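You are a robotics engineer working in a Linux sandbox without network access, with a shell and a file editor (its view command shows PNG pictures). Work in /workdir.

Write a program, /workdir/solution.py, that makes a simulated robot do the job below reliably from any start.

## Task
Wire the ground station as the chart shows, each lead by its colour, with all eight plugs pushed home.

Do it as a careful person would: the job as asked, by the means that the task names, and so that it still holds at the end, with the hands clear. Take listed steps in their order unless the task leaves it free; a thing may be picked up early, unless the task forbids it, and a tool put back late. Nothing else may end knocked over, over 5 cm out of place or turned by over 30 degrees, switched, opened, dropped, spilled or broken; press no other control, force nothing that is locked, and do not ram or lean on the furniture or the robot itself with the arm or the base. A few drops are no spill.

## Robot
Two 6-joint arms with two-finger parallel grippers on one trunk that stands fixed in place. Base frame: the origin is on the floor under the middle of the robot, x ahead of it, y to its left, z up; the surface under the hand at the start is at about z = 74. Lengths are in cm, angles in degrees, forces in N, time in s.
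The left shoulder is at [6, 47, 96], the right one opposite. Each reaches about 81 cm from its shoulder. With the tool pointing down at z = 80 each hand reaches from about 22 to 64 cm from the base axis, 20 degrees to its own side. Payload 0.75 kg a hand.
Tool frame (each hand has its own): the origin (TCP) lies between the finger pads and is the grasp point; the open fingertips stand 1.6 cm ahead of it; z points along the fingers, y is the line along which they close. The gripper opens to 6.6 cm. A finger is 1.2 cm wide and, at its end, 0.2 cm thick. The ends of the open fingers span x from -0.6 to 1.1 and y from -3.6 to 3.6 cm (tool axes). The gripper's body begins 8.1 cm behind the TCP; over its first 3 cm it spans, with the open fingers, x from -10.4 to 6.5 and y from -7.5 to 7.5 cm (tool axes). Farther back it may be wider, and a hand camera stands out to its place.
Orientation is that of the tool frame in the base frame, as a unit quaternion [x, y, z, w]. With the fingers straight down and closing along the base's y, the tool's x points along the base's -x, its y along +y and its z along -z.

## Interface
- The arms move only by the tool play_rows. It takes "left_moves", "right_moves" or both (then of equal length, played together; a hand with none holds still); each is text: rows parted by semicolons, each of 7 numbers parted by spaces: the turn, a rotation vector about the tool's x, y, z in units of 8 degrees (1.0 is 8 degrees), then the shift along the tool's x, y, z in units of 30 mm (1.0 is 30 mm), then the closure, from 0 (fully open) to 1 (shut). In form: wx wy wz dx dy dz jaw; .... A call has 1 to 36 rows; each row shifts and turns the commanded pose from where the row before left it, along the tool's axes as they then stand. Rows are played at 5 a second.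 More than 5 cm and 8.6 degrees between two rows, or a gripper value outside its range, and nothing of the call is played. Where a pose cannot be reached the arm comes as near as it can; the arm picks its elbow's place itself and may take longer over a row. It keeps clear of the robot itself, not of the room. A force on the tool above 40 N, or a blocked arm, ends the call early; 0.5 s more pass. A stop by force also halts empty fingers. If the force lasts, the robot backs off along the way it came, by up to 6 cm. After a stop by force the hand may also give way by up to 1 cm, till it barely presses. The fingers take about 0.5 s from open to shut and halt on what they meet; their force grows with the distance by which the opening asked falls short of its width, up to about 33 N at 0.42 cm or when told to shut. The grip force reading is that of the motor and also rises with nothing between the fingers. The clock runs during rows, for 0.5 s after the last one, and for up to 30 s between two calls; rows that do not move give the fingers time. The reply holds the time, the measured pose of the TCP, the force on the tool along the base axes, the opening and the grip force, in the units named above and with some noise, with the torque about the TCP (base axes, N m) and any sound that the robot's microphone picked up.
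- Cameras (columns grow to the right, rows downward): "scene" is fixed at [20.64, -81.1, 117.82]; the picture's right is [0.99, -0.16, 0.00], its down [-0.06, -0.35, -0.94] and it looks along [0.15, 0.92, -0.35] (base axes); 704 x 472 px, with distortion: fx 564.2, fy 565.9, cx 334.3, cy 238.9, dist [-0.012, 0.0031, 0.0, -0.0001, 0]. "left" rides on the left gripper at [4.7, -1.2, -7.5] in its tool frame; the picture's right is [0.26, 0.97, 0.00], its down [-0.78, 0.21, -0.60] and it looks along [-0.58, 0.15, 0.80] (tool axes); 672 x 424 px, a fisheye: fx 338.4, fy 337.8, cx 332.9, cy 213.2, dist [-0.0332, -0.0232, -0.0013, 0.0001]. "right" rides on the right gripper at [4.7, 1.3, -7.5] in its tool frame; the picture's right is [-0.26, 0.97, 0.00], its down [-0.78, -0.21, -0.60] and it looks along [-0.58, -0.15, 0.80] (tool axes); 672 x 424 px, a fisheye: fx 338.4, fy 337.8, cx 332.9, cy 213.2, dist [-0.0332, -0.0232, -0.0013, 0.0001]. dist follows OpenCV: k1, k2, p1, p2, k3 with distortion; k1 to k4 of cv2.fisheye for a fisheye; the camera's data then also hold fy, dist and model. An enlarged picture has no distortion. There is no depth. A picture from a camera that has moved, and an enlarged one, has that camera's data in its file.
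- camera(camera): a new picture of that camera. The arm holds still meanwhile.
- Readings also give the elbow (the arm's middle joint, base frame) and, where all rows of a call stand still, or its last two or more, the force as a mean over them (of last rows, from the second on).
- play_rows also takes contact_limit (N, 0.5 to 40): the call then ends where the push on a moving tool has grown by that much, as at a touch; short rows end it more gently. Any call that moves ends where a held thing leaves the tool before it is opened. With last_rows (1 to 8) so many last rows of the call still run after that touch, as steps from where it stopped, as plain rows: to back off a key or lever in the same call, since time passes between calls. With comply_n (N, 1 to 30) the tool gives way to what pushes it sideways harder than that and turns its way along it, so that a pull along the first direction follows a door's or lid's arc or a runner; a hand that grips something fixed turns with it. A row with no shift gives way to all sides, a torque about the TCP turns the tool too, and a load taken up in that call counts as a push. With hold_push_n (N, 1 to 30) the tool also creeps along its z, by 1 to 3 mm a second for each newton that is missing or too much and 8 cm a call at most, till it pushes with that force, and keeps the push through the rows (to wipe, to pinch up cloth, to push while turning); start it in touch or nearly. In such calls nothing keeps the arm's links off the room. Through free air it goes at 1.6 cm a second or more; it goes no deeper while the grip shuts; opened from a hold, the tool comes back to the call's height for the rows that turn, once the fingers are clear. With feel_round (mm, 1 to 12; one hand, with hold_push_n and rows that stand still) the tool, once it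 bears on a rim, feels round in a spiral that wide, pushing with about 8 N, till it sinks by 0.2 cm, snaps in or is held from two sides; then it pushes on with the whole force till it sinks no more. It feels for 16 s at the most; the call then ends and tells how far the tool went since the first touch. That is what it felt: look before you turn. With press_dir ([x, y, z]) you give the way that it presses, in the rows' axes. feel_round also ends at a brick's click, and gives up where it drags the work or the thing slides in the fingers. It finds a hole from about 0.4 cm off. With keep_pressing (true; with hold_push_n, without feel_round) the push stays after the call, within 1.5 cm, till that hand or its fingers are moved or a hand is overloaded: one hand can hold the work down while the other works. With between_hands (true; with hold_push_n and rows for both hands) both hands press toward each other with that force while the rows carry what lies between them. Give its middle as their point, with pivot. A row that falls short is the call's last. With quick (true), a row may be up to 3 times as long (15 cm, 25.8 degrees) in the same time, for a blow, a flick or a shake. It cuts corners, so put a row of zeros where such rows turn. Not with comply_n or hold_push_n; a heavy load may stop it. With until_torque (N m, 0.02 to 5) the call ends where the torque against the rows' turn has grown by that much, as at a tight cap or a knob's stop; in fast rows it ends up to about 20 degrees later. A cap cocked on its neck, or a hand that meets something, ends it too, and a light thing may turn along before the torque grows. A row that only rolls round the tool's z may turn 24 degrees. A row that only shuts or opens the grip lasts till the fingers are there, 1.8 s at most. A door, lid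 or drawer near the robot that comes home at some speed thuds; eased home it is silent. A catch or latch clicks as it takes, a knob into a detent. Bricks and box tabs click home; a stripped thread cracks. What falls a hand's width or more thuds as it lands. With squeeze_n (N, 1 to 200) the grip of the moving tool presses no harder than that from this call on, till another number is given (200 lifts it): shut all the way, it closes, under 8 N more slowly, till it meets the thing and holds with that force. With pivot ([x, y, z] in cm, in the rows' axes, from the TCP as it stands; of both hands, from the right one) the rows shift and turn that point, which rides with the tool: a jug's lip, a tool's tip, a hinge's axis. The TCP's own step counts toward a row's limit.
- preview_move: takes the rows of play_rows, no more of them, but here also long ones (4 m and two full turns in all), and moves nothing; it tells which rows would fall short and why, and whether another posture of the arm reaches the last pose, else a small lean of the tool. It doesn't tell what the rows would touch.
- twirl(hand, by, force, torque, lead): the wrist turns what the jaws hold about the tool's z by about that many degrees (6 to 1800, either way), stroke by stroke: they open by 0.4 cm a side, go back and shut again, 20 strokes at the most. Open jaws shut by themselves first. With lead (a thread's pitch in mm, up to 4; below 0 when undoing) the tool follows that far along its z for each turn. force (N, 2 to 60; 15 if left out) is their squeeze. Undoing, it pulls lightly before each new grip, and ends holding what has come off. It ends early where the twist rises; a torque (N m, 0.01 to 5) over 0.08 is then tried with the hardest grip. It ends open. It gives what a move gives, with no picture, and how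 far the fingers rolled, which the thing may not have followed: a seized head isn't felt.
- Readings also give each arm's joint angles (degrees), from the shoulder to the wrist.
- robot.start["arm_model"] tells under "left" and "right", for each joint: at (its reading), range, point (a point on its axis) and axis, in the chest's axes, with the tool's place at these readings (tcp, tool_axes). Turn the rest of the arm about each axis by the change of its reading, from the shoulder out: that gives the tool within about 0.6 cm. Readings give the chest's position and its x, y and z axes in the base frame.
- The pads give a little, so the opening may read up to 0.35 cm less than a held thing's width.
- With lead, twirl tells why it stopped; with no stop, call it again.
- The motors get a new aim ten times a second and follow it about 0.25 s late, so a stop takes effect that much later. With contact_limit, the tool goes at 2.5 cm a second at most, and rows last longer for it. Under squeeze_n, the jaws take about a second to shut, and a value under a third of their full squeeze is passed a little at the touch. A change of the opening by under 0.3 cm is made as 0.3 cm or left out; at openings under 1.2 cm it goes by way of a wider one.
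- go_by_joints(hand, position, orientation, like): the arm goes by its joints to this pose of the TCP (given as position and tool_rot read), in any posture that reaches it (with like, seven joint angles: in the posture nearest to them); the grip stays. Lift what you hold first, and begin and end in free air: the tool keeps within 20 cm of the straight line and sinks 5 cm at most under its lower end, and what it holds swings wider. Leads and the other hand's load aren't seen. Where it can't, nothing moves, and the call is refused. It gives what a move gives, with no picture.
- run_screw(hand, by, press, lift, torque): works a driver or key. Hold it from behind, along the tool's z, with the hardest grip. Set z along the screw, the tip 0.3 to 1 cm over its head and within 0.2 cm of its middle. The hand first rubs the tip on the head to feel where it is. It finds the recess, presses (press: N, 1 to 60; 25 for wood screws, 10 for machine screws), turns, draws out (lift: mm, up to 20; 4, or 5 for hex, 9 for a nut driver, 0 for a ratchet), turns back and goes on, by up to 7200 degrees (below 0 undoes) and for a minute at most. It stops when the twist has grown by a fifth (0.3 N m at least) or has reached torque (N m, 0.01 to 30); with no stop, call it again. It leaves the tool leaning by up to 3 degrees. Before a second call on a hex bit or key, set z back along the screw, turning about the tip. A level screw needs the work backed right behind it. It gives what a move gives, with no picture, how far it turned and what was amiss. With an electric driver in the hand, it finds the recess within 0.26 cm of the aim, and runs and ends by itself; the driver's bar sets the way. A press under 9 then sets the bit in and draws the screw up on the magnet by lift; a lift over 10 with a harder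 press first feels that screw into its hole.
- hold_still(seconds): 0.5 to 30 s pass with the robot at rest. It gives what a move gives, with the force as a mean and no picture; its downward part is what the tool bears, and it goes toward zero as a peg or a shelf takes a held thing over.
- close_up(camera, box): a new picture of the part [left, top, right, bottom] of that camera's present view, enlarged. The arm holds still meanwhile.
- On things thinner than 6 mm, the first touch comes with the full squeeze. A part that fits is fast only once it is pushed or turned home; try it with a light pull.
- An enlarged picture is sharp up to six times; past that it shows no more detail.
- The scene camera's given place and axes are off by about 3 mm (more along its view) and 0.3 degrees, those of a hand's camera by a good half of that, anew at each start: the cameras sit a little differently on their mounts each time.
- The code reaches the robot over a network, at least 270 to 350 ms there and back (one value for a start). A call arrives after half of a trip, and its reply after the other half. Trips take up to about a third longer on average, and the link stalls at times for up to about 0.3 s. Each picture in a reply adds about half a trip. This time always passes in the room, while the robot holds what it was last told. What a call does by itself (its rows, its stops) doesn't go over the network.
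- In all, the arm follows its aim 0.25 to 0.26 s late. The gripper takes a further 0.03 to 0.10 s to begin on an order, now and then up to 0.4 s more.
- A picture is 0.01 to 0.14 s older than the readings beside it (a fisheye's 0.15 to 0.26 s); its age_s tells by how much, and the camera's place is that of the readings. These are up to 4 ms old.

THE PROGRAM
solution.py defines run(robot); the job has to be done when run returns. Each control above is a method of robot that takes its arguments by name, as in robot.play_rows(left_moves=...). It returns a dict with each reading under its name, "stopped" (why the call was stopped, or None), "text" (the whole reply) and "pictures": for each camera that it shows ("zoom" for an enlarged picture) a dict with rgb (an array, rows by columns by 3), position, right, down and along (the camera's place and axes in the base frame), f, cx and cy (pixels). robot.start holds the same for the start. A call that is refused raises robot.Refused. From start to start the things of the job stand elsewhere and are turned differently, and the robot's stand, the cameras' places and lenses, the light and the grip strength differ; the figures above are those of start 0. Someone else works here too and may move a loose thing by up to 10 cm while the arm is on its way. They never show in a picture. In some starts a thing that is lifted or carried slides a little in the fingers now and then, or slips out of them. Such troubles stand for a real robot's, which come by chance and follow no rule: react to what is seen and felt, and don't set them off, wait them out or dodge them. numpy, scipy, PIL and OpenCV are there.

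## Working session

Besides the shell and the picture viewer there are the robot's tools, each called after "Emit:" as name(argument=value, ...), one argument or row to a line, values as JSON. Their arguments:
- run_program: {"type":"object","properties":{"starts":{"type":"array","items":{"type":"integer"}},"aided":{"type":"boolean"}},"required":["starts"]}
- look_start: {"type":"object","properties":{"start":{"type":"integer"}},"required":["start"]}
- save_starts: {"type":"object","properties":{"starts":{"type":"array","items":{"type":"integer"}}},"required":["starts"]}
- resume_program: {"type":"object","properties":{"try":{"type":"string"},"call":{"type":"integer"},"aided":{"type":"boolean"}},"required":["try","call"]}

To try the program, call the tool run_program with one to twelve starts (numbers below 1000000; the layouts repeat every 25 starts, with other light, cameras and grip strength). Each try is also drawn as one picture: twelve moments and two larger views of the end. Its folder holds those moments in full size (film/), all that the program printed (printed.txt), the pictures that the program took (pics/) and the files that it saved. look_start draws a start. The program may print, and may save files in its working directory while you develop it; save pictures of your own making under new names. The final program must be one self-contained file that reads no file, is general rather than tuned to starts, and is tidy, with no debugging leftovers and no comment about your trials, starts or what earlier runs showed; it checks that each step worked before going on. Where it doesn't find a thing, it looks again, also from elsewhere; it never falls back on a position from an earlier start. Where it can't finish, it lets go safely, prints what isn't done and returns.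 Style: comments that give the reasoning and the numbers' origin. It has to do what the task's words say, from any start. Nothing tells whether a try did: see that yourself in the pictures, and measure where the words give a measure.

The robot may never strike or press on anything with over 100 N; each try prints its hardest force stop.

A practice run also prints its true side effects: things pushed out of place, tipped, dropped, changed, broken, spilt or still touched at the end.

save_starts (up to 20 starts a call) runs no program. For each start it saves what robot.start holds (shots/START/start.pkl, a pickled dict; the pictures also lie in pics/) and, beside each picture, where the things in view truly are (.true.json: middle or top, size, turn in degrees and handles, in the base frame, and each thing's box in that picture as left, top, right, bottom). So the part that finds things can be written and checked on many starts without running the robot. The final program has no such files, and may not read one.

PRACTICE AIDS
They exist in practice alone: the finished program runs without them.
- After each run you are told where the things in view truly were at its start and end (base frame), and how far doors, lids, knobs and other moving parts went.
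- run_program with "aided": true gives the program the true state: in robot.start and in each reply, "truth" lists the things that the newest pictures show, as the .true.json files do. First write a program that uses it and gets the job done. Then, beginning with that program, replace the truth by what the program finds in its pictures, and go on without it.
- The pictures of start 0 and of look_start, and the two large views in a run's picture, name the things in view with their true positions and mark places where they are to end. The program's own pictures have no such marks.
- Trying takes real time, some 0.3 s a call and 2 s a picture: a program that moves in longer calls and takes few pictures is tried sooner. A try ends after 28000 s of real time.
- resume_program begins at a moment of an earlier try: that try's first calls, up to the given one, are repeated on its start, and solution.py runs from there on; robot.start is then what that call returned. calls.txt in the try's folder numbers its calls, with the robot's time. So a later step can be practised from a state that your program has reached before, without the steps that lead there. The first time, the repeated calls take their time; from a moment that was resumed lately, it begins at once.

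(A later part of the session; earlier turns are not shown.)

```bash
cd /workdir; wc -l solution.py; sed -n 1,420p solution.py
```

```text
1783 solution.py
"""Wire the ground station: four leads, eight plugs, each pushed home in the socket that the chart gives it.

A socket leaves a pin about 1 mm of play, while the arms' readings are off by millimetres and some degrees. So all
aiming is by sight. A model of the station is fitted to the hand cameras' pictures to put the readings right, and
before each push one enlarged picture shows the held plug and its socket together.

The work is a loop: find the loose plugs, choose the step that buries none of them under a cord, carry it out and
check it. After a step that fails the hand is cleared, and the loop goes on from what is then seen. At the end every
plug is looked at from close by.

Lengths are in cm, angles in degrees, forces in N. A pose is a 4 x 4 matrix; a twist is a shift and a rotation vector.
Unless told otherwise both are in the station's frame: its origin is on the table under the middle of the sockets'
face, x runs into the sockets, y to the left and z up. A doubt is the covariance of a twist.
"""
from collections import Counter, namedtuple
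from contextlib import suppress
from functools import cache
from itertools import combinations, product, starmap

import cv2
import numpy as np
from scipy.ndimage import gaussian_filter1d, maximum_filter
from scipy.spatial.transform import Rotation

# ---------------------------------------------------------------- the things
# What the chart behind the station shows.
WIRING = {"black": ("POWER OUT A", "MONITOR DC IN"), "red": ("POWER OUT B", "RECEIVER DC IN"),
          "yellow": ("RECEIVER AV OUT", "RECORDER AV IN"), "white": ("MONITOR AV IN", "RECORDER AV OUT")}
COLOUR_OF = {socket: colour for colour, sockets in WIRING.items() for socket in sockets}
MATE = {socket: mate for sockets in WIRING.values() for socket, mate in (sockets, sockets[::-1])}

# The table's height in the base frame and the gripper's full opening, from the robot's description.
TABLE_Z, OPEN = 74.0, 6.6

# The station is four boxes on one board, with all sockets in one face. Its sizes are triangulated from pictures:
# each socket's y, their common height, the radius of the ring printed round each, and the extent of board and boxes.
SOCKETS = {"POWER OUT A": 21.7, "POWER OUT B": 16.87, "RECEIVER DC IN": 9.5, "RECEIVER AV OUT": 4.63,
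           "MONITOR DC IN": -3.38, "MONITOR AV IN": -9.36, "RECORDER AV IN": -16.93, "RECORDER AV OUT": -21.7}
SOCKET_Z, RING = 4.41, 0.895
BOARD_X, BOARD_Y, BOARD_Z = (-0.4, 9.2), (-26.15, 26.85), 1.0
Box = namedtuple("Box", "colour right left top")
BOXES = [Box("blue", 14.04, 24.38, 8.0), Box("dark", 1.94, 12.18, 7.4),
         Box("dark", -12.65, 0.08, 7.5), Box("red", -24.2, -14.3, 7.4)]
BOX_DEPTH = 8.0

# A plug, as measured in enlarged pictures: a square body (half its length, half its width, its edges' radius), a boot
# (its length and both radii) and a round pin. Then the cord's radius and length.
BODY_LONG, BODY_WIDE, BODY_ROUND = 1.3, 0.7, 0.22
BOOT, BOOT_WIDE, BOOT_NARROW = 1.01, 0.465, 0.30
Pin = namedtuple("Pin", "length radius")
PINS = {"black": Pin(1.0, 0.275), "red": Pin(1.0, 0.275), "yellow": Pin(1.4, 0.16), "white": Pin(1.4, 0.16)}
CORD, CORD_LENGTH = 0.21, 38.0

# The corners of a shut finger in the tool's frame, from its outline in the hand's camera; the first two are its tip.
FINGER = np.array([[0.95, 0, 1.65], [-0.2, 0, 1.65], [-3.4, 1.0, -4.7], [-1.8, 0.9, -6.9], [-5.1, 6.0, -7.1],
                   [2.2, 3.8, -4.7], [2.5, 3.0, -5.0], [-3.6, 1.6, -3.4], [0.6, 2.8, -9.0]])


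# ---------------------------------------------------------------- geometry
def frame(turn=np.eye(3), shift=(0, 0, 0)):
    pose = np.eye(4)
    pose[:3, :3], pose[:3, 3] = turn, shift
    return pose


def turned(axes, degrees):
    return Rotation.from_euler(axes, degrees, degrees=True).as_matrix()


def rotation(degrees):
    return cv2.Rodrigues(np.radians(np.asarray(degrees, float)))[0]


def place(pose, points):
    return np.asarray(points, float) @ pose[:3, :3].T + pose[:3, 3]


def inverse(pose):
    return frame(pose[:3, :3].T, -pose[:3, :3].T @ pose[:3, 3])


def shifted(pose, x=0.0, y=0.0, z=0.0):
    return frame(pose[:3, :3], pose[:3, 3] + [x, y, z])


def nudged(pose, twist, pivot=np.zeros(3)):
    """The pose moved by a twist in its own axes; the turn is about the pivot."""
    turn = rotation(twist[3:])
    return pose @ frame(turn, pivot - turn @ pivot + twist[:3])


def twisted(pose, twist):
    """The pose moved by a twist in the axes that it is given in."""
    return frame(rotation(twist[3:]) @ pose[:3, :3], pose[:3, 3] + twist[:3])


def twist_between(a, b):
    turn = Rotation.from_matrix(b[:3, :3] @ a[:3, :3].T).as_rotvec(degrees=True)
    return np.concatenate([b[:3, 3] - a[:3, 3], turn])


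def turn_between(a, b):
    """The rotation vector that takes pose a's axes to pose b's, in a's axes."""
    return Rotation.from_matrix(a[:3, :3].T @ b[:3, :3]).as_rotvec(degrees=True)


def heading(pose):
    return np.degrees(np.arctan2(pose[1, 0], pose[0, 0]))


def apart(a, b):
    return np.linalg.norm(a[:3, 3] - b[:3, 3])


def spread(*deviations):
    """The doubt that has these standard deviations."""
    return np.diag(np.square(deviations, dtype=float))


def surprise(step, doubt):
    """The squared length of a step in standard deviations; over six axes it is 6 on average."""
    return step @ np.linalg.solve(doubt, step)


def unit(v):
    return v / np.maximum(np.linalg.norm(v, axis=-1, keepdims=True), 1e-9)


def grid(*axes):
    return np.stack(np.meshgrid(*axes, indexing="ij"), -1).reshape(-1, len(axes)).astype(float)


def ramp(value, none, full):
    return np.clip((value - none) / (full - none), 0, 1)


def hull_of(points):
    """Indices of those points (camera frame) that make up their convex outline as the camera sees it."""
    return cv2.convexHull((points[:, :2] / points[:, 2:]).astype(np.float32), returnPoints=False)[:, 0]


def covered(points, body, margin=0.0):
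    """Which points (camera frame) line up with a convex body, grown by a margin in radians."""
    corners = body[hull_of(body)]
    corners = corners[:, :2] / corners[:, 2:]
    sides = unit(np.roll(corners, -1, 0) - corners)
    inward = np.stack([-sides[:, 1], sides[:, 0]], 1)
    flat = points[..., :2] / np.maximum(points[..., 2:], 1e-3)
    return (flat @ inward.T - (corners * inward).sum(1)).min(-1) > -margin


# ---------------------------------------------------------------- pictures
# Light and colour cast differ between cameras, so each picture is scaled till the green table has this colour.
TABLE_RGB = np.array([95.0, 150.0, 138.0])


def likeness(rgb, colour):
    """How much each balanced pixel looks like a colour, from 0 to 1. Ratios of channels hold up in shade; each
    ramp spans the gap between that colour's ratio and those of the other things on the table."""
    r, g, b = rgb[..., 0] + 1, rgb[..., 1] + 1, rgb[..., 2] + 1
    green, warm = (g - r) / (g + r), (g - b) / (g + b)
    if colour == "green":
        return ramp(green, 0.09, 0.15) * ramp(warm, -0.12, -0.06) * ramp(g, 45, 70)
    if colour == "red":
        return ramp(green, -0.2, -0.38) * ramp(r, 45, 75)
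    if colour == "yellow":
        return ramp(warm, 0.25, 0.42) * ramp(green, -0.3, -0.2) * ramp(r, 50, 80)
    if colour == "white":
        return ramp(np.abs(green), 0.14, 0.07) * ramp(np.abs(warm), 0.15, 0.08) * ramp(g, 75, 110)
    if colour == "blue":
        return ramp((b - r) / (b + r), 0.3, 0.45) * ramp(warm, -0.1, -0.2)
    if colour == "wood":
        return ramp(warm, 0.05, 0.12) * ramp(warm, 0.45, 0.35) * ramp(green, 0.06, 0.0) * ramp(green, -0.25, -0.17)
    dark = ramp(np.maximum(np.maximum(r, g), b), 125, 90) * ramp(green, -0.3, -0.15) * ramp(warm, -0.25, -0.15)
    if colour == "dark":
        return dark
    # Black is what is dark without being the table in shade.
    return dark * np.maximum(ramp(green, 0.19, 0.11), ramp(g, 65, 45))


def pose_of_camera(picture):
    axes = np.array([picture[axis] for axis in ("right", "down", "along")]).T
    return frame(Rotation.from_matrix(axes).as_matrix(), picture["position"])


class View:
    """One balanced picture, with the convex bodies that block its sight. All points are in the camera's frame."""

    def __init__(self, picture, blockers=(), gain=None):
        # In an enlarged picture the only green may be the table's dark reflection in a finger. The gain of the
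        # last whole picture tells that from the table itself, and stands in where no table shows.
        darkest, self.gain = (70, np.ones(3)) if gain is None else (0.7 * TABLE_RGB[1] / gain[1], gain)
        raw = picture["rgb"].astype(np.float32)
        r, g, b = raw[::4, ::4].reshape(-1, 3).T
        # A colour cast changes the table's ratios of green to red (1.55) and to blue (1.09) by up to 15 %.
        table = (g > 1.3 * r) & (g > 0.85 * b) & (g > darkest)
        if table.mean() > 0.02:
            self.gain = TABLE_RGB / np.median([r[table], g[table], b[table]], 1)
        # In an overexposed picture red and yellow turn pale where they clip, so there they are deepened again.
        paled = ramp(raw[..., :1], 235, 253) * ramp(self.gain[0], 0.8, 0.55)
        raw = 255 * (raw / 255) ** (1 + 1.5 * paled)
        self.rgb = cv2.GaussianBlur((raw * self.gain).astype(np.float32), (0, 0), 0.6)
        self.f = picture["f"]
        self.focal = np.array([self.f, picture.get("fy", self.f)])
        self.centre = np.array([picture["cx"], picture["cy"]])
        self.fisheye = picture["dist"] if picture.get("model") == "fisheye" else None
        # What reaches behind the lens is out of the picture; pressed forward, it leaves the outline in view as it is.
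        self.blockers = [np.maximum(body, [-np.inf, -np.inf, 0.1]) for body in blockers if body[:, 2].max() > 1]

    def pixels(self, points):
        # The scene camera's distortion is left out: that camera gives only a first guess.
        if self.fisheye is None:
            flat = points[..., :2] / np.maximum(points[..., 2:], 1e-3)
        else:
            aside = np.maximum(np.linalg.norm(points[..., :2], axis=-1, keepdims=True), 1e-9)
            angle = np.minimum(np.arctan2(aside, points[..., 2:]), 1.3)
            flat = points[..., :2] / aside * angle * np.polyval([*self.fisheye[::-1], 1], angle ** 2)
        return flat * self.focal + self.centre

    def shows(self, points, margin=0.015):
        """Which points lie in the picture and, unless the margin is None, that far (radians) from all blockers."""
        px = self.pixels(points)
        rows, columns = self.rgb.shape[:2]
        seen = (px > 2).all(-1) & (px < [columns - 3, rows - 3]).all(-1) & (points[..., 2] > 1)
        if self.fisheye is not None:
            seen &= np.linalg.norm(px - self.centre, axis=-1) < 0.48 * columns  # the corners are black
        if margin is not None:
            for body in self.blockers:
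                seen &= ~covered(points, body, margin)
        return seen

    def sample(self, px, image=None):
        image = self.rgb if image is None else image
        flat = px.reshape(-1, 2).astype(np.float32)
        padded = np.resize(flat, (-(-len(flat) // 1024), 1024, 2))  # remap takes no more than 32767 in a row
        values = cv2.remap(image, padded, None, cv2.INTER_LINEAR, borderMode=cv2.BORDER_REPLICATE)
        return values.reshape(-1, *image.shape[2:])[:len(flat)].reshape(*px.shape[:-1], *image.shape[2:])


# ---------------------------------------------------------------- fitting outlines
# An edge's response turns colour profiles, taken across it from the inside out, into how much each place looks like it.
Edge = namedtuple("Edge", "points along outward response weight")
Fit = namedtuple("Fit", "pose step doubt shares")


def slope(profile):
    return gaussian_filter1d(profile, 1.0, axis=1, order=1, mode="nearest")


def drop_in(*mix):
    """Response to an edge across which this mix of red, green and blue falls."""
    return lambda profile: -slope(profile @ unit(np.array(mix, float)))


def any_change(profile):
    return np.linalg.norm(slope(profile), axis=-1)


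def light_line(profile):
    return -2 * gaussian_filter1d(profile.mean(-1), 1.5, axis=1, order=2, mode="nearest")


def leaving(colour):
    """Response to any change of colour that has the given colour on its inner side."""
    def response(profile):
        like = likeness(profile, colour)
        inner = np.pad(like, ((0, 0), (3, 0)), "edge")[:, :-3]
        outer = np.pad(like, ((0, 0), (0, 3)), "edge")[:, 3:]
        # A black plug may stand before a case that is nearly as dark.
        return any_change(profile) * inner * (1 - (0.5 if colour == "black" else 0.8) * outer)
    return response


def line(a, b, outward, response, weight=1.0, spacing=0.5):
    a, b = np.array(a, float), np.array(b, float)
    points = np.linspace(a, b, max(2, int(np.linalg.norm(b - a) / spacing)))
    return Edge(points, np.tile(unit(b - a), (len(points), 1)), np.tile(outward, (len(points), 1)), response, weight)


def circle(centre, radius, response, weight=1.0, count=40):
    angle = np.arange(count) * 2 * np.pi / count
    outward = np.stack([0 * angle, np.cos(angle), np.sin(angle)], 1)
    return Edge(centre + radius * outward, np.cross([1, 0, 0], outward), outward, response, weight)


def find_edge(view, pose, edge, reach, margin):
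    """Look across an edge, up to reach (cm) either way. Gives the model points in view, where the picture has
    each, the direction looked along, the pixels to a cm there and how clear the find is (0 to 1)."""
    points = place(pose, edge.points)
    seen = view.shows(points, margin)
    points, turn = points[seen], pose[:3, :3].T
    if not len(points):
        return None
    px = view.pixels(points)
    along = unit(view.pixels(points + 0.01 * edge.along[seen] @ turn) - px)
    outward = view.pixels(points + 0.01 * edge.outward[seen] @ turn) - px
    normal = along[:, ::-1] * [1, -1]
    normal *= np.sign((outward * normal).sum(1))[:, None]
    scale = view.f / np.linalg.norm(points, axis=1)
    # Twelve samples span the reach, two more feed the filters, and three profiles side by side calm the grain.
    stride, steps = np.maximum(reach * scale / 12, 0.6), np.arange(-14, 15)
    across = px[:, None] + (stride[:, None] * steps)[..., None] * normal[:, None]
    side = (along * np.maximum(stride, 1)[:, None])[:, None]
    response = edge.response(sum(view.sample(across + k * side) for k in (-1, 0, 1)) / 3)
    # Of two like edges the nearer one is meant. A parabola through its peak places it between the samples.
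    nearness = np.exp(-0.5 * (steps * (stride / (reach * scale))[:, None]) ** 2)
    best = (response * nearness)[:, 2:-2].argmax(1) + 2
    rows = np.arange(len(best))
    best = best + np.stack([response[rows, best + k] for k in (-1, 0, 1)]).argmax(0) - 1
    before, peak, after = (response[rows, best + k] for k in (-1, 0, 1))
    between = np.clip(0.5 * (before - after) / np.minimum(before - 2 * peak + after, -1e-6), -1, 1)
    found = px + normal * ((steps[best] + between) * stride)[:, None]
    # Grain alone gives slopes of about one grey level a sample.
    return edge.points[seen], found, normal, scale, ramp(peak, 1.5, 5.0)


def fit_outline(view, prior, outline, doubt, reaches, pivot=np.zeros(3), start=None, margin=0.015):
    """Move a model (pose: model to camera) till its outline lies on the picture's edges, looking ever less far.
    outline(pose) gives named edges; doubt is that of the twist about the pivot by which the prior is off. The
    fit's shares tell for each edge how many of its points found their match, and how many are in view."""
    step = np.zeros(6) if start is None else np.array(start, float)
    stiffness = np.linalg.inv(doubt)
    for reach in reaches:
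        pose = nudged(prior, step, pivot)
        edges = outline(pose)
        finds = {name: find for name, edge in edges.items() if (find := find_edge(view, pose, edge, reach, margin))}
        if not finds:
            return Fit(prior, np.zeros(6), doubt, {})
        points, found, normal, scale, clear = (np.concatenate(part) for part in zip(*finds.values()))
        counts = {name: len(find[0]) for name, find in finds.items()}
        names = np.repeat(list(counts), list(counts.values()))
        # The points of one edge err together, so all of them count as four measurements at most.
        weight = clear * [4 * edges[name].weight / max(counts[name], 20) for name in names]
        noise = np.maximum(reach * scale / 5, 0.6)

        def misfit(trial):
            return ((view.pixels(place(nudged(prior, trial, pivot), points)) - found) * normal).sum(1) / noise

        # Gauss-Newton steps that listen ever less to points far off, such as those caught on a cord or on lettering.
        for softness in (4.0, 2.0, 1.0, 1.0):
            miss = misfit(step)
            jacobian = np.stack([(misfit(step + 0.01 * axis) - miss) / 0.01 for axis in np.eye(6)], 1)
            trust = (weight / (1 + (miss / softness) ** 2) ** 2)[:, None] * jacobian
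            step = step - np.linalg.solve(trust.T @ jacobian + stiffness, trust.T @ miss + stiffness @ step)
    good = (np.abs(misfit(step)) < 2) & (clear > 0.3)
    shares = {name: (int(good[names == name].sum()), count) for name, count in counts.items()}
    return Fit(nudged(prior, step, pivot), step, np.linalg.inv(trust.T @ jacobian + stiffness), shares)


def matched(fit, *prefixes):
    """How many points of the edges whose names begin so were matched, and which share of those in view that is."""
    counts = [count for name, count in fit.shares.items() if name.startswith(prefixes or "")]
    good, seen = np.sum(counts + [(0, 0)], 0)
    return good, good / max(seen, 1)


# ---------------------------------------------------------------- seeing the station
def socket_centre(name):
    return np.array([0.0, SOCKETS[name], SOCKET_Z])


def socket_outline(name, enlarged):
    """A socket's printed ring and, for an enlarged picture, the light rim of its hole, which stands out a little.
    The rims' radii are measured in enlarged pictures."""
    centre = socket_centre(name)
    rim = centre - [0.035, 0, 0]
    if "AV" in name:
        edges = {"ring": circle(centre, RING, drop_in(0.3, 1, -1), 2.0)}
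        small = {"rim": circle(rim, 0.298, drop_in(-0.5, -0.3, 1), count=24),
                 "hole": circle(rim, 0.225, drop_in(-1, -1, 0), count=24)}
    else:
        # The receiver's black ring hardly shows on its black case.
        edges = {} if "RECEIVER" in name else {"ring": circle(centre, RING, drop_in(0, -0.5, -1), 2.0)}
        small = {"rim": circle(rim, 0.358, light_line, 2.0)}
    return {f"{part} {name}": edge for part, edge in {**edges, **(small if enlarged else {})}.items()}


def station_outline():
    """The edges that show in a whole picture: the board against the table, the boxes' feet and the rings."""
    front, (right, left) = BOARD_X[0], BOARD_Y
    wood = drop_in(1, -0.5, -0.5)
    edges = {"board front": line([front, right, 0], [front, left, 0], [-1, 0, -1], wood),
             "board left": line([0, left, BOARD_Z], [4, left, BOARD_Z], [0, 1, 0], wood, 0.5),
             "board right": line([0, right, BOARD_Z], [4, right, BOARD_Z], [0, -1, 0], wood, 0.5)}
    for index, box in enumerate(BOXES):
        # The boxes are rounded, which sets their feet back by 2 mm.
        ends = [0.21, box.right + 0.5, BOARD_Z], [0.21, box.left - 0.5, BOARD_Z]
        edges[f"box {index}"] = line(*ends, [-1, 0, -1], drop_in(0, -1, 0), 0.5)
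    for name in SOCKETS:
        edges.update(socket_outline(name, False))
    return edges


def station_patches():
    """Points well inside the station's coloured parts and on the table round it, as (colour, points)."""
    patches, (right, left) = [], BOARD_Y
    for box in BOXES:
        across = np.linspace(box.right + 0.5, box.left - 0.5, 4)
        face, top = grid([0], across, [BOARD_Z + 0.5, box.top - 0.3]), grid([0.6, BOX_DEPTH - 0.6], across, [box.top])
        patches.append((box.colour, np.vstack([face, top])))
    along = np.linspace(right + 0.5, left - 0.5, 14)
    wood = grid([BOARD_X[0]], along, [BOARD_Z]), grid([0, 2], [right + 0.8, left - 0.8], [BOARD_Z])
    table = grid([BOARD_X[0] - 0.7], along, [0]), grid([0, 2], [right - 1, left + 1], [0])
    rings = grid([0], [y + aside for name, y in SOCKETS.items() if "AV" in name for aside in (-0.5, 0.5)], [SOCKET_Z])
    return patches + [("wood", np.vstack(wood)), ("green", np.vstack(table)), ("yellow", rings)]


def station_scorer(view, blur):
    """A function that tells, for poses of the station in the camera's frame, how well the colours agree."""
    patches = station_patches()
    maps = {colour: cv2.GaussianBlur(likeness(view.rgb, colour).astype(np.float32), (0, 0), blur)
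            for colour, _ in patches}

    def score(poses):
        total = 0
        for colour, points in patches:
            seen = np.einsum("hij,nj->hni", poses[:, :3, :3], points) + poses[:, None, :3, 3]
            # A hidden point counts for more than a wrong colour and for less than a right one.
            total = total + np.where(view.shows(seen), view.sample(view.pixels(seen), maps[colour]), 0.3).mean(1)
        return total / len(patches)
```

```bash
cd /workdir; sed -n 421,830p solution.py
```

```text
    return score


def climb(score, prior, doubt, pivot):
    """The twist from the prior that scores best, by drawing ever closer round the best tenth of the draws."""
    random, root = np.random.default_rng(0), np.linalg.cholesky(doubt)
    middle, width = np.zeros(6), np.ones(6)
    for _ in range(8):
        draws = middle + width * random.normal(size=(120, 6))
        scores = score(np.array([nudged(prior, root @ draw, pivot) for draw in draws])) - 0.004 * (draws ** 2).sum(1)
        best = draws[np.argsort(-scores)[:12]]
        middle, width = best.mean(0), 0.4 * width + 0.6 * best.std(0)
    return root @ middle


def search_station(view, camera):
    """The station's rough pose in the base frame, from its colours; all places within the arms' reach are tried."""
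    places = grid(np.arange(40, 68, 1.5), np.arange(-30, 30, 1.5), np.arange(-30, 31, 5))
    poses = np.array([frame(turned("z", yaw), [x, y, TABLE_Z]) for x, y, yaw in places])
    return poses[station_scorer(view, 5)(inverse(camera) @ poses).argmax()]


def fit_station(view, prior, doubt, pivot):
    """The station's pose in the camera's frame: the best of ever wider searches."""
    def searches():
        yield None, (0.4, 0.25)
        yield None, (1.2, 0.9, 0.7, 0.5, 0.3)
        yield climb(station_scorer(view, 2.5), prior, doubt, pivot), (0.7, 0.5, 0.3)
        # The long edges tell nothing of a shift along the board, and a ring is found only from within its radius.
        for aside in (-1.0, 1.0, -2.0, 2.0):
            yield aside * doubt[1] / doubt[1, 1], (0.7, 0.5, 0.3)

    edges, fits = station_outline(), []
    for start, reaches in searches():
        fits.append(fit_outline(view, prior, lambda _: edges, doubt, (*reaches, 0.2, 0.15), pivot, start))
        best = max(fits, key=lambda fit: matched(fit)[0] - surprise(fit.step, doubt) / 2)
        # From a vague prior even a good match may be a wrong one.
        if matched(best)[1] > 0.85 and (np.trace(doubt) < 1.5 or len(fits) >= 3):
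            break
    return best


# ---------------------------------------------------------------- seeing plugs
def disc(x, radius):
    angle = np.radians(np.arange(0, 360, 15))
    return np.stack([np.full_like(angle, x), radius * np.cos(angle), radius * np.sin(angle)], 1)


@cache
def plug_parts(colour):
    """Body, boot, pin and the cord's beginning as convex clouds; x runs toward the pin from the body's middle."""
    ball = np.vstack([disc(np.sin(a), np.cos(a)) for a in np.radians(np.arange(-90, 91, 15))])
    corners = grid(*[[BODY_ROUND - half, half - BODY_ROUND] for half in (BODY_LONG, BODY_WIDE, BODY_WIDE)])
    tip, radius, tail = BODY_LONG + PINS[colour].length, PINS[colour].radius, -BODY_LONG - BOOT
    return {"body": (corners[:, None] + BODY_ROUND * ball).reshape(-1, 3),
            "boot": np.vstack([disc(-BODY_LONG, BOOT_WIDE), disc(tail, BOOT_NARROW)]),
            "pin": np.vstack([disc(BODY_LONG, radius), disc(tip - 0.12, radius), disc(tip, radius - 0.08)]),
            "cord": np.vstack([disc(tail, CORD), disc(tail - 1.2, CORD + 0.05)])}


def plug_cloud(colour, pose):
    return [place(pose, cloud[::3]) for cloud in plug_parts(colour).values()]


def plug_outline(colour):
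    """A function that gives a plug's silhouette at a pose. The shiny pin is the least to be trusted."""
    parts = plug_parts(colour)
    looks = {"body": (leaving(colour), 4.0), "boot": (leaving(colour), 1.0), "pin": (any_change, 0.5)}

    def outline(pose):
        seen = {name: place(pose, cloud) for name, cloud in parts.items()}
        edges = {}
        for name, look in looks.items():
            corners = parts[name][hull_of(seen[name])]
            sides = np.roll(corners, -1, 0) - corners
            marks = np.concatenate([[0], np.cumsum(np.linalg.norm(sides, axis=1))])
            at = np.arange(0, marks[-1], 0.08)
            side = np.searchsorted(marks, at, "right") - 1
            along = unit(sides[side])
            points = corners[side] + along * (at - marks[side])[:, None]
            bare = ~np.any([covered(place(pose, points), seen[other], 0.004) for other in parts if other != name], 0)
            if bare.any():
                edges[name] = Edge(points[bare], along[bare], points[bare] - corners.mean(0), *look)
        return edges
    return outline


def fit_plug(view, colour, prior, doubt, starts=np.zeros((1, 6)), reaches=(0.3, 0.2, 0.15, 0.1, 0.07, 0.05, 0.04)):
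    """The best of the fits from several beginnings, and which share of body and boot it matches. Half is a fair
    share: the fingers and their shade take up some of the outline."""
    outline = plug_outline(colour)
    fits = [fit_outline(view, prior, outline, doubt, reaches, start=start, margin=None) for start in starts]
    fit = max(fits, key=lambda fit: matched(fit)[0] - 2 * surprise(fit.step, doubt))
    return fit, matched(fit, "body", "boot")[1]


def lying(x, y, yaw):
    return frame(turned("z", yaw), [x, y, BODY_WIDE])


def on_board(points, margin):
    return (points[..., 0] > BOARD_X[0] - margin) & (np.abs(points[..., 1]) < BOARD_Y[1])


class TableMap:
    """A picture laid flat onto the plane through the axes of lying plugs."""
    # The table before the station, as far as the hands reach, in cells of 1 mm.
    LOW, HIGH, CELL = np.array([-30.0, -44.0]), np.array([4.0, 44.0]), 0.1
    # In cells: half the size of a plug's stencil, and how far it is slid about.
    HALF, PLAY = 45, 10

    def __init__(self, view, camera):
        self.eye = camera[:3, 3]
        xs, ys = (np.arange(low, high, self.CELL) for low, high in zip(self.LOW, self.HIGH))
        points = grid(xs, ys, [BODY_WIDE]).reshape(len(xs), len(ys), 3)
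        local = place(inverse(camera), points)
        self.rgb = view.sample(view.pixels(local))
        self.likes = {colour: likeness(self.rgb, colour).astype(np.float32) for colour in WIRING}
        # The board's shaded front would pass for a black cord, and at a flat angle a cord would pass for a plug.
        self.seen = view.shows(local) & ~on_board(points, 0.6) & (np.linalg.norm(local, axis=-1) < 2.2 * self.eye[2])

    def cells(self, points):
        """Row and column at which the map has these points."""
        stretch = (self.eye[2] - BODY_WIDE) / (self.eye[2] - points[..., 2:])
        return (self.eye[:2] + (points[..., :2] - self.eye[:2]) * stretch - self.LOW) / self.CELL

    def stencil(self, colour, pose, middle):
        """Weights that sum to 1 over the plug and to -0.5 over each of three zones round it, which must lack its
        colour: beside the body, ahead of it and beside the boot. The last two tell a plug from a line of tape."""
        zones = {"beside": grid([-1.3, 1.3], [-1.3, 1.3], [-0.7, 0.7]),
                 "ahead": grid([1.3, 2.6], [-0.7, 0.7], [-0.7, 0.7]),
                 "behind": grid([-3.5, -1.3], [-0.8, 0.8], [-0.3, 0.3])}
        masks = {}
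        for name, cloud in {**{name: cloud[::5] for name, cloud in plug_parts(colour).items()}, **zones}.items():
            masks[name] = np.zeros((2 * self.HALF + 1,) * 2, np.uint8)
            hull = cv2.convexHull((self.cells(place(pose, cloud)) - middle + self.HALF)[:, ::-1].astype(np.float32))
            cv2.fillConvexPoly(masks[name], np.round(hull * 16).astype(np.int32), 1, shift=4)
        plug = masks["body"] | masks["boot"] | masks["cord"]
        # Boot and cord count double, since they tell which way the plug points.
        inside = cv2.erode(plug, None) * (2.0 - masks["body"])
        bare = cv2.dilate(plug | masks["pin"], None) == 0
        outside = [bare & (masks[name] > 0) for name in zones]
        return (inside / inside.sum() - sum(0.5 * zone / max(zone.sum(), 1) for zone in outside)).astype(np.float32)

    def match(self, colour, patch, middle, yaw):
        """The score and pose of the best plug with this heading in a patch of likeness round the cell middle."""
        pose = lying(*(self.LOW + middle * self.CELL), yaw)
        scores = cv2.matchTemplate(patch, self.stencil(colour, pose, middle), cv2.TM_CCORR)
        pose = shifted(pose, *(np.array(np.unravel_index(scores.argmax(), scores.shape)) - self.PLAY) * self.CELL)
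        # The stiff cord needs room behind the boot.
        return 0.0 if on_board(place(pose, [-3.5, 0, 0]), 0.3) else float(scores.max()), pose

    def uncovered(self, colour):
        """The likeness to a colour, with gaps of up to 9 mm bridged where another lead's cord lies across."""
        like = self.likes[colour]
        others = np.max([self.likes[other] for other in WIRING if other != colour], 0)
        hidden = cv2.dilate(cv2.morphologyEx(others * (1 - like), cv2.MORPH_OPEN, None), None, iterations=2)
        bridged = cv2.morphologyEx(like, cv2.MORPH_CLOSE, cv2.getStructuringElement(cv2.MORPH_ELLIPSE, (11, 11)))
        return like + hidden * (bridged - like)

    def plugs(self, colour):
        """The plugs of a colour as (score, pose), best first; a score of 1 is a perfect match."""
        like = self.uncovered(colour)
        # Only patches wider than a cord are tried. A faint slope leaves one peak on each level ridge.
        radius = cv2.distanceTransform(((like > 0.4) & self.seen).astype(np.uint8), cv2.DIST_L2, 5) * self.CELL
        radius = cv2.GaussianBlur(radius, (0, 0), 2) + np.linspace(0, 0.01, radius.size).reshape(radius.shape)
        peaks = np.argwhere((radius == maximum_filter(radius, 21)) & (radius > CORD + 0.15) & (radius < BODY_LONG))
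        border = self.HALF + self.PLAY
        like = np.pad(np.where(self.seen, like, np.float32(0.3)), border, constant_values=0.3)
        finds = []
        for peak in peaks:
            patch = like[peak[0]:, peak[1]:][:2 * border + 1, :2 * border + 1]

            def best_of(yaws):
                return max((self.match(colour, patch, peak, yaw) for yaw in yaws), key=lambda find: find[0])

            score, pose = best_of(range(-180, 180, 15))
            if score > 0.4:
                finds.append(best_of(heading(pose) + np.arange(-9, 10, 3)))
        kept = []
        for score, pose in sorted(finds, key=lambda find: -find[0]):
            if all(apart(pose, other) > BODY_LONG for _, other in kept):
                kept.append((score, pose))
        return kept


# ---------------------------------------------------------------- an arm
# spare: reach that is left; room: to the robot's stand; bend: of the wrist; bearing: of the wrist from the shoulder;
# roll: of the hand from that bearing, which the last joint has to provide.
Posture = namedtuple("Posture", "spare room bend bearing roll")


class Failed(Exception):
    """A step did not work; the hand may still hold a plug."""


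def rows_between(a, b, closure, step):
    """Rows (units: 8 degrees, 3 cm) for a straight move, each no longer than step and turning at most 3 degrees
    for each cm of it. The longest step in use, 2.8, keeps a row under the limit of 8.6 degrees."""
    turn, shift = turn_between(a, b), a[:3, :3].T @ (b[:3, 3] - a[:3, 3])
    count = int(np.ceil(max(np.linalg.norm(shift) / step, np.linalg.norm(turn) / (3 * step), 1)))
    return [[*turn / count / 8, *rotation(turn * k / count).T @ shift / count / 3, closure] for k in range(count)]


def turning(axes, points, at):
    """As columns, the twist of the point at for a degree's turn about each axis through its point."""
    return np.hstack([np.radians(np.cross(axes, at - points)), axes]).T


class Arm:
    """One arm, moved in the station's frame. A Kalman filter learns the faults of its readings from what its camera
    sees of the station; as most of them lie in the joints, what is learnt in one posture holds in the next."""
    # Of the seven joints that are read, the third is fixed.
    JOINTS = [0, 1, 3, 4, 5, 6]
    # By how many degrees friction makes the three big joints trail their aim, and the N m that bend each joint by
    # a degree: both are measured as the difference between command and reading.
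    LAG = np.array([0.25, 0.7, 0.4])
    STIFFNESS = np.radians([80, 220, 240, 40, 85, 30])
    # From the arm's model: elbow to wrist, wrist to TCP, and shoulder to wrist with the elbow nearly straight.
    FOREARM, HAND, REACH = 30.3, 20.0, 59.3
    # Near the table the robot keeps the gripper's body this far ahead of its chest, clear of its own stand.
    STAND = 25.0
    # The faults: 2 degrees in each joint; the station's place, as well as the scene camera gives it; and the hand
    # camera's mount, from the robot's description. With posture and load they drift a little between pictures.
    FAULTS = spread(*[2] * 6, 0.6, 0.6, 0.3, 1, 1, 0.5, *[0.16] * 3, *[0.2] * 3)
    DRIFT = spread(*[0.05] * 6, *[0] * 6, *[0.015] * 3, *[0.04] * 3)

    def __init__(self, robot, side, station):
        self.robot, self.side, self.sign = robot, side, 1 if side == "left" else -1
        self.base = inverse(station)
        self.model = {key: np.array(value) for key, value in robot.start["arm_model"][side].items()}
        self.chest = self.base @ frame(np.array(robot.start["chest axes"]).T, robot.start["chest position"])
        self.shoulder = place(self.chest, self.model["point"][1])
        self.sounds = Counter()
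        self.take_readings(robot.start)
        self.mount = inverse(self.read) @ self.base @ pose_of_camera(robot.start["pictures"][side])
        self.lens = View(robot.start["pictures"][side], self.fingers(OPEN))
        self.gain = self.lens.gain
        self.command, self.lag, self.closure = self.read, np.zeros(3), 0.0
        self.faults, self.doubt, self.oriented = np.zeros(18), self.FAULTS, False
        # Where along the tool's y the camera has the middle between the pads; a held plug shows it.
        self.middle = 0.0

    def take_readings(self, reply):
        side = self.side
        turn = Rotation.from_quat(reply[f"{side}_tool_rot"]).as_matrix()
        self.read = self.base @ frame(turn, reply[f"{side}_position"])
        self.joints = np.array(reply[f"{side}_joint angles"], float)
        self.opening = reply[f"{side}_width"]
        self.force = self.base[:3, :3] @ reply[f"{side}_ft_force"]
        # A plug snaps as it goes home and pops as it comes out.
        self.sounds.update(sound for sound in ("snap", "pop") if sound in (reply.get("heard") or ""))

    # ------------------------------------------------------------ where the hand is
    def forward(self, joints):
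        """The tool's pose as it would be read at these joint angles, and its twist for a degree of each joint."""
        chain, axes, points = self.chest, [], []
        for k in self.JOINTS:
            axis, point = self.model["axis"][k], self.model["point"][k]
            axes.append(chain[:3, :3] @ axis)
            points.append(place(chain, point))
            chain = nudged(chain, [0, 0, 0, *unit(axis) * (joints[k] - self.model["at"][k])], point)
        tool = chain @ frame(self.model["tool_axes"].T, self.model["tcp"])
        return tool, turning(np.array(axes), np.array(points), tool[:3, 3])

    def solve(self, aim, joints):
        """The joint angles next to the given ones that bring the reading nearest to aim, by damped least squares.
        A degree counts as the 0.35 cm that it makes over the hand's length."""
        joints, weights = joints.copy(), np.array([1, 1, 1, 0.35, 0.35, 0.35])
        for _ in range(40):
            tool, twists = self.forward(joints)
            miss, twists = weights * twist_between(tool, aim), weights[:, None] * twists
            if np.linalg.norm(miss) < 0.05:
                break
            change = twists.T @ np.linalg.solve(twists @ twists.T + 2e-4 * np.eye(6), miss)
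            joints[self.JOINTS] += change * min(1, 20 / np.abs(change).max())
            joints = np.clip(joints, *self.model["range"].T)
        return joints

    def effects(self, joints):
        """As columns, the tool's twist for a unit of each fault."""
        tool, twists = self.forward(joints)
        axes, tcp = tool[:3, :3], tool[:3, 3]
        return np.hstack([twists, np.eye(6, 3), turning(np.eye(3), np.zeros(3), tcp),
                          np.eye(6, 3) @ axes, turning(axes.T, (tool @ self.mount)[:3, 3], tcp)])

    @property
    def error(self):
        return self.effects(self.joints) @ self.faults

    @property
    def pose(self):
        return twisted(self.read, self.error)

    @property
    def camera(self):
        return self.pose @ self.mount

    @property
    def pose_doubt(self):
        effects = self.effects(self.joints)
        return effects @ self.doubt @ effects.T

    def learn(self, fit):
        """Take in a fit of the station, made with pose_doubt about the TCP. Its step is minus the hand's."""
        before = self.pose_doubt
        gain = self.doubt @ self.effects(self.joints).T @ np.linalg.inv(before)
        self.faults = self.faults - gain @ fit.step
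        self.doubt = self.doubt - gain @ (before - fit.doubt) @ gain.T
        self.oriented = True

    def posture(self, pose):
        """How the arm would stand with its tool at this pose; upper arm and forearm are taken as equally long."""
        to_wrist = place(pose, [0, 0, -self.HAND]) - self.shoulder
        distance = np.linalg.norm(to_wrist)
        dip = np.arccos(min(1, distance / 2 / self.FOREARM)) - np.arcsin(to_wrist[2] / distance)
        below_forearm = np.array([*-np.sin(dip) * unit(to_wrist[:2]), -np.cos(dip)])
        bearing, hand = np.degrees(np.arctan2([to_wrist[1], -pose[0, 1]], [to_wrist[0], pose[1, 1]]))
        ahead = (place(pose, [0, 0, -8]) - self.chest[:3, 3]) @ self.chest[:3, 0]
        return Posture(self.REACH - distance, ahead - self.STAND if pose[2, 3] < 12 else np.inf,
                       np.degrees(np.arcsin(below_forearm @ pose[:3, 2])), bearing, (hand - bearing + 180) % 360 - 180)

    # ------------------------------------------------------------ moving
    def ask(self, control, **arguments):
        try:
            return control(**arguments)
        except self.robot.Refused as refusal:
            self.command, self.lag = self.read, np.zeros(3)
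            raise Failed(str(refusal)) from refusal

    def play(self, rows):
        for first in range(0, len(rows), 36):
            text = ";".join(" ".join(f"{value:.5f}" for value in row) for row in rows[first:first + 36])
            reply = self.ask(self.robot.play_rows, **{f"{self.side}_moves": text})
            self.take_readings(reply)
            if reply["stopped"]:
                self.command, self.lag = self.read, np.zeros(3)
                raise Failed(reply["stopped"])

    def still(self, count):
        return [[0, 0, 0, 0, 0, 0, self.closure]] * count

    def rows_to(self, command, step):
        rows, self.command = rows_between(self.command, command, self.closure, step), command
        return rows

    def lead(self, joints):
        """The twist by which the command lies ahead of the tool while the big joints trail by their lag."""
        return self.forward(joints)[1][:, :3] @ self.lag

    def big_joints(self, joints, twist):
        """How far the three big joints turn for this twist of the tool."""
        return np.linalg.lstsq(self.forward(joints)[1], twist, rcond=None)[0][:3]

    def move(self, *goals, step=2.0, opening=None, free=True):
        """Take the tool through the goals; free tells that it touches nothing at the last one. Each big joint
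        trails its command by its friction, so the command leads it by that much in the way it is to go."""
        if opening is not None:
            self.closure = 1 - opening / OPEN
        now, then = self.posture(self.read), self.posture(goals[0])
        swing = then.bearing + then.roll - now.bearing - now.roll
        if abs(swing) > 120:
            # The shortest turn might be the wrong way round for the last joint.
            midway = frame(turned("z", swing / 2) @ self.read[:3, :3], (self.read[:3, 3] + goals[0][:3, 3]) / 2)
            goals = (midway, *goals)
        rows, at, joints = [], self.read, self.joints
        for goal in goals:
            before, joints = joints, self.solve(twisted(goal, -self.error), joints)
            aim = twisted(goal, -self.effects(joints) @ self.faults)
            travel = self.big_joints(joints, twist_between(at, aim))
            self.lag = np.where(np.abs(travel) > 0.08, self.LAG * np.sign(travel), self.lag)
            rows += self.rows_to(twisted(at, self.lead(before)), 2.0)
            rows += self.rows_to(twisted(aim, self.lead(joints)), step)
            at = aim
        self.play(rows + self.still(1))
        if free or apart(self.read, at) > 1.5:
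            # The command can't be read back; where a joint has just run freely, it is known to lie one lag ahead.
            reckoned = self.big_joints(self.joints, twist_between(self.read, self.command))
            self.lag = np.where(np.abs(travel) > 0.25, self.lag, np.clip(reckoned, -self.LAG, self.LAG))
            self.command = twisted(self.read, self.lead(self.joints))

    def creep(self, twist):
        """A small step on, the way the joints already run: they then follow it one to one."""
        before = self.read
        self.play(self.rows_to(twisted(self.command, twist), 0.25) + self.still(1))
        if twist_between(before, self.read)[0] > twist[0] / 2:
            self.command = twisted(self.read, self.lead(self.joints))

    def press(self, goal, force, way=1):
        """Command the pose from which the soft joints, giving way to this force, come to rest at the goal as they
        run forward (way 1) or backward (-1) along x. Aimed straight ahead, they would bend the plug aside."""
        tool, twists = self.forward(self.joints)
        self.lag = self.LAG * np.clip(self.big_joints(self.joints, [way, 0, 0, 0, 0, 0]) / 0.3, -1, 1)
        torques, aims = np.degrees(force @ twists[:3]) / 100, self.joints.copy()
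        aims[self.JOINTS] += torques / self.STIFFNESS + [*self.lag, 0, 0, 0]
        command = twisted(twisted(goal, -self.error), twist_between(tool, self.forward(aims)[0]))
        self.play(self.rows_to(command, 0.5) + self.still(2))

    def set_opening(self, opening):
        # Five rows last a second: the fingers may begin half a second late and take as long to shut.
        self.closure = 1 - opening / OPEN
        self.play(self.still(5))

    def unwind(self):
        """Where the wrist has whirled over, take the arm back to the posture that it began in."""
        if abs(self.joints[4]) > 100:
            home = [list(self.robot.start[f"{self.side}_{key}"]) for key in ("position", "tool_rot", "joint angles")]
            with suppress(self.robot.Refused):
                reply = self.robot.go_by_joints(hand=self.side, position=home[0], orientation=home[1], like=home[2])
                self.take_readings(reply)
```

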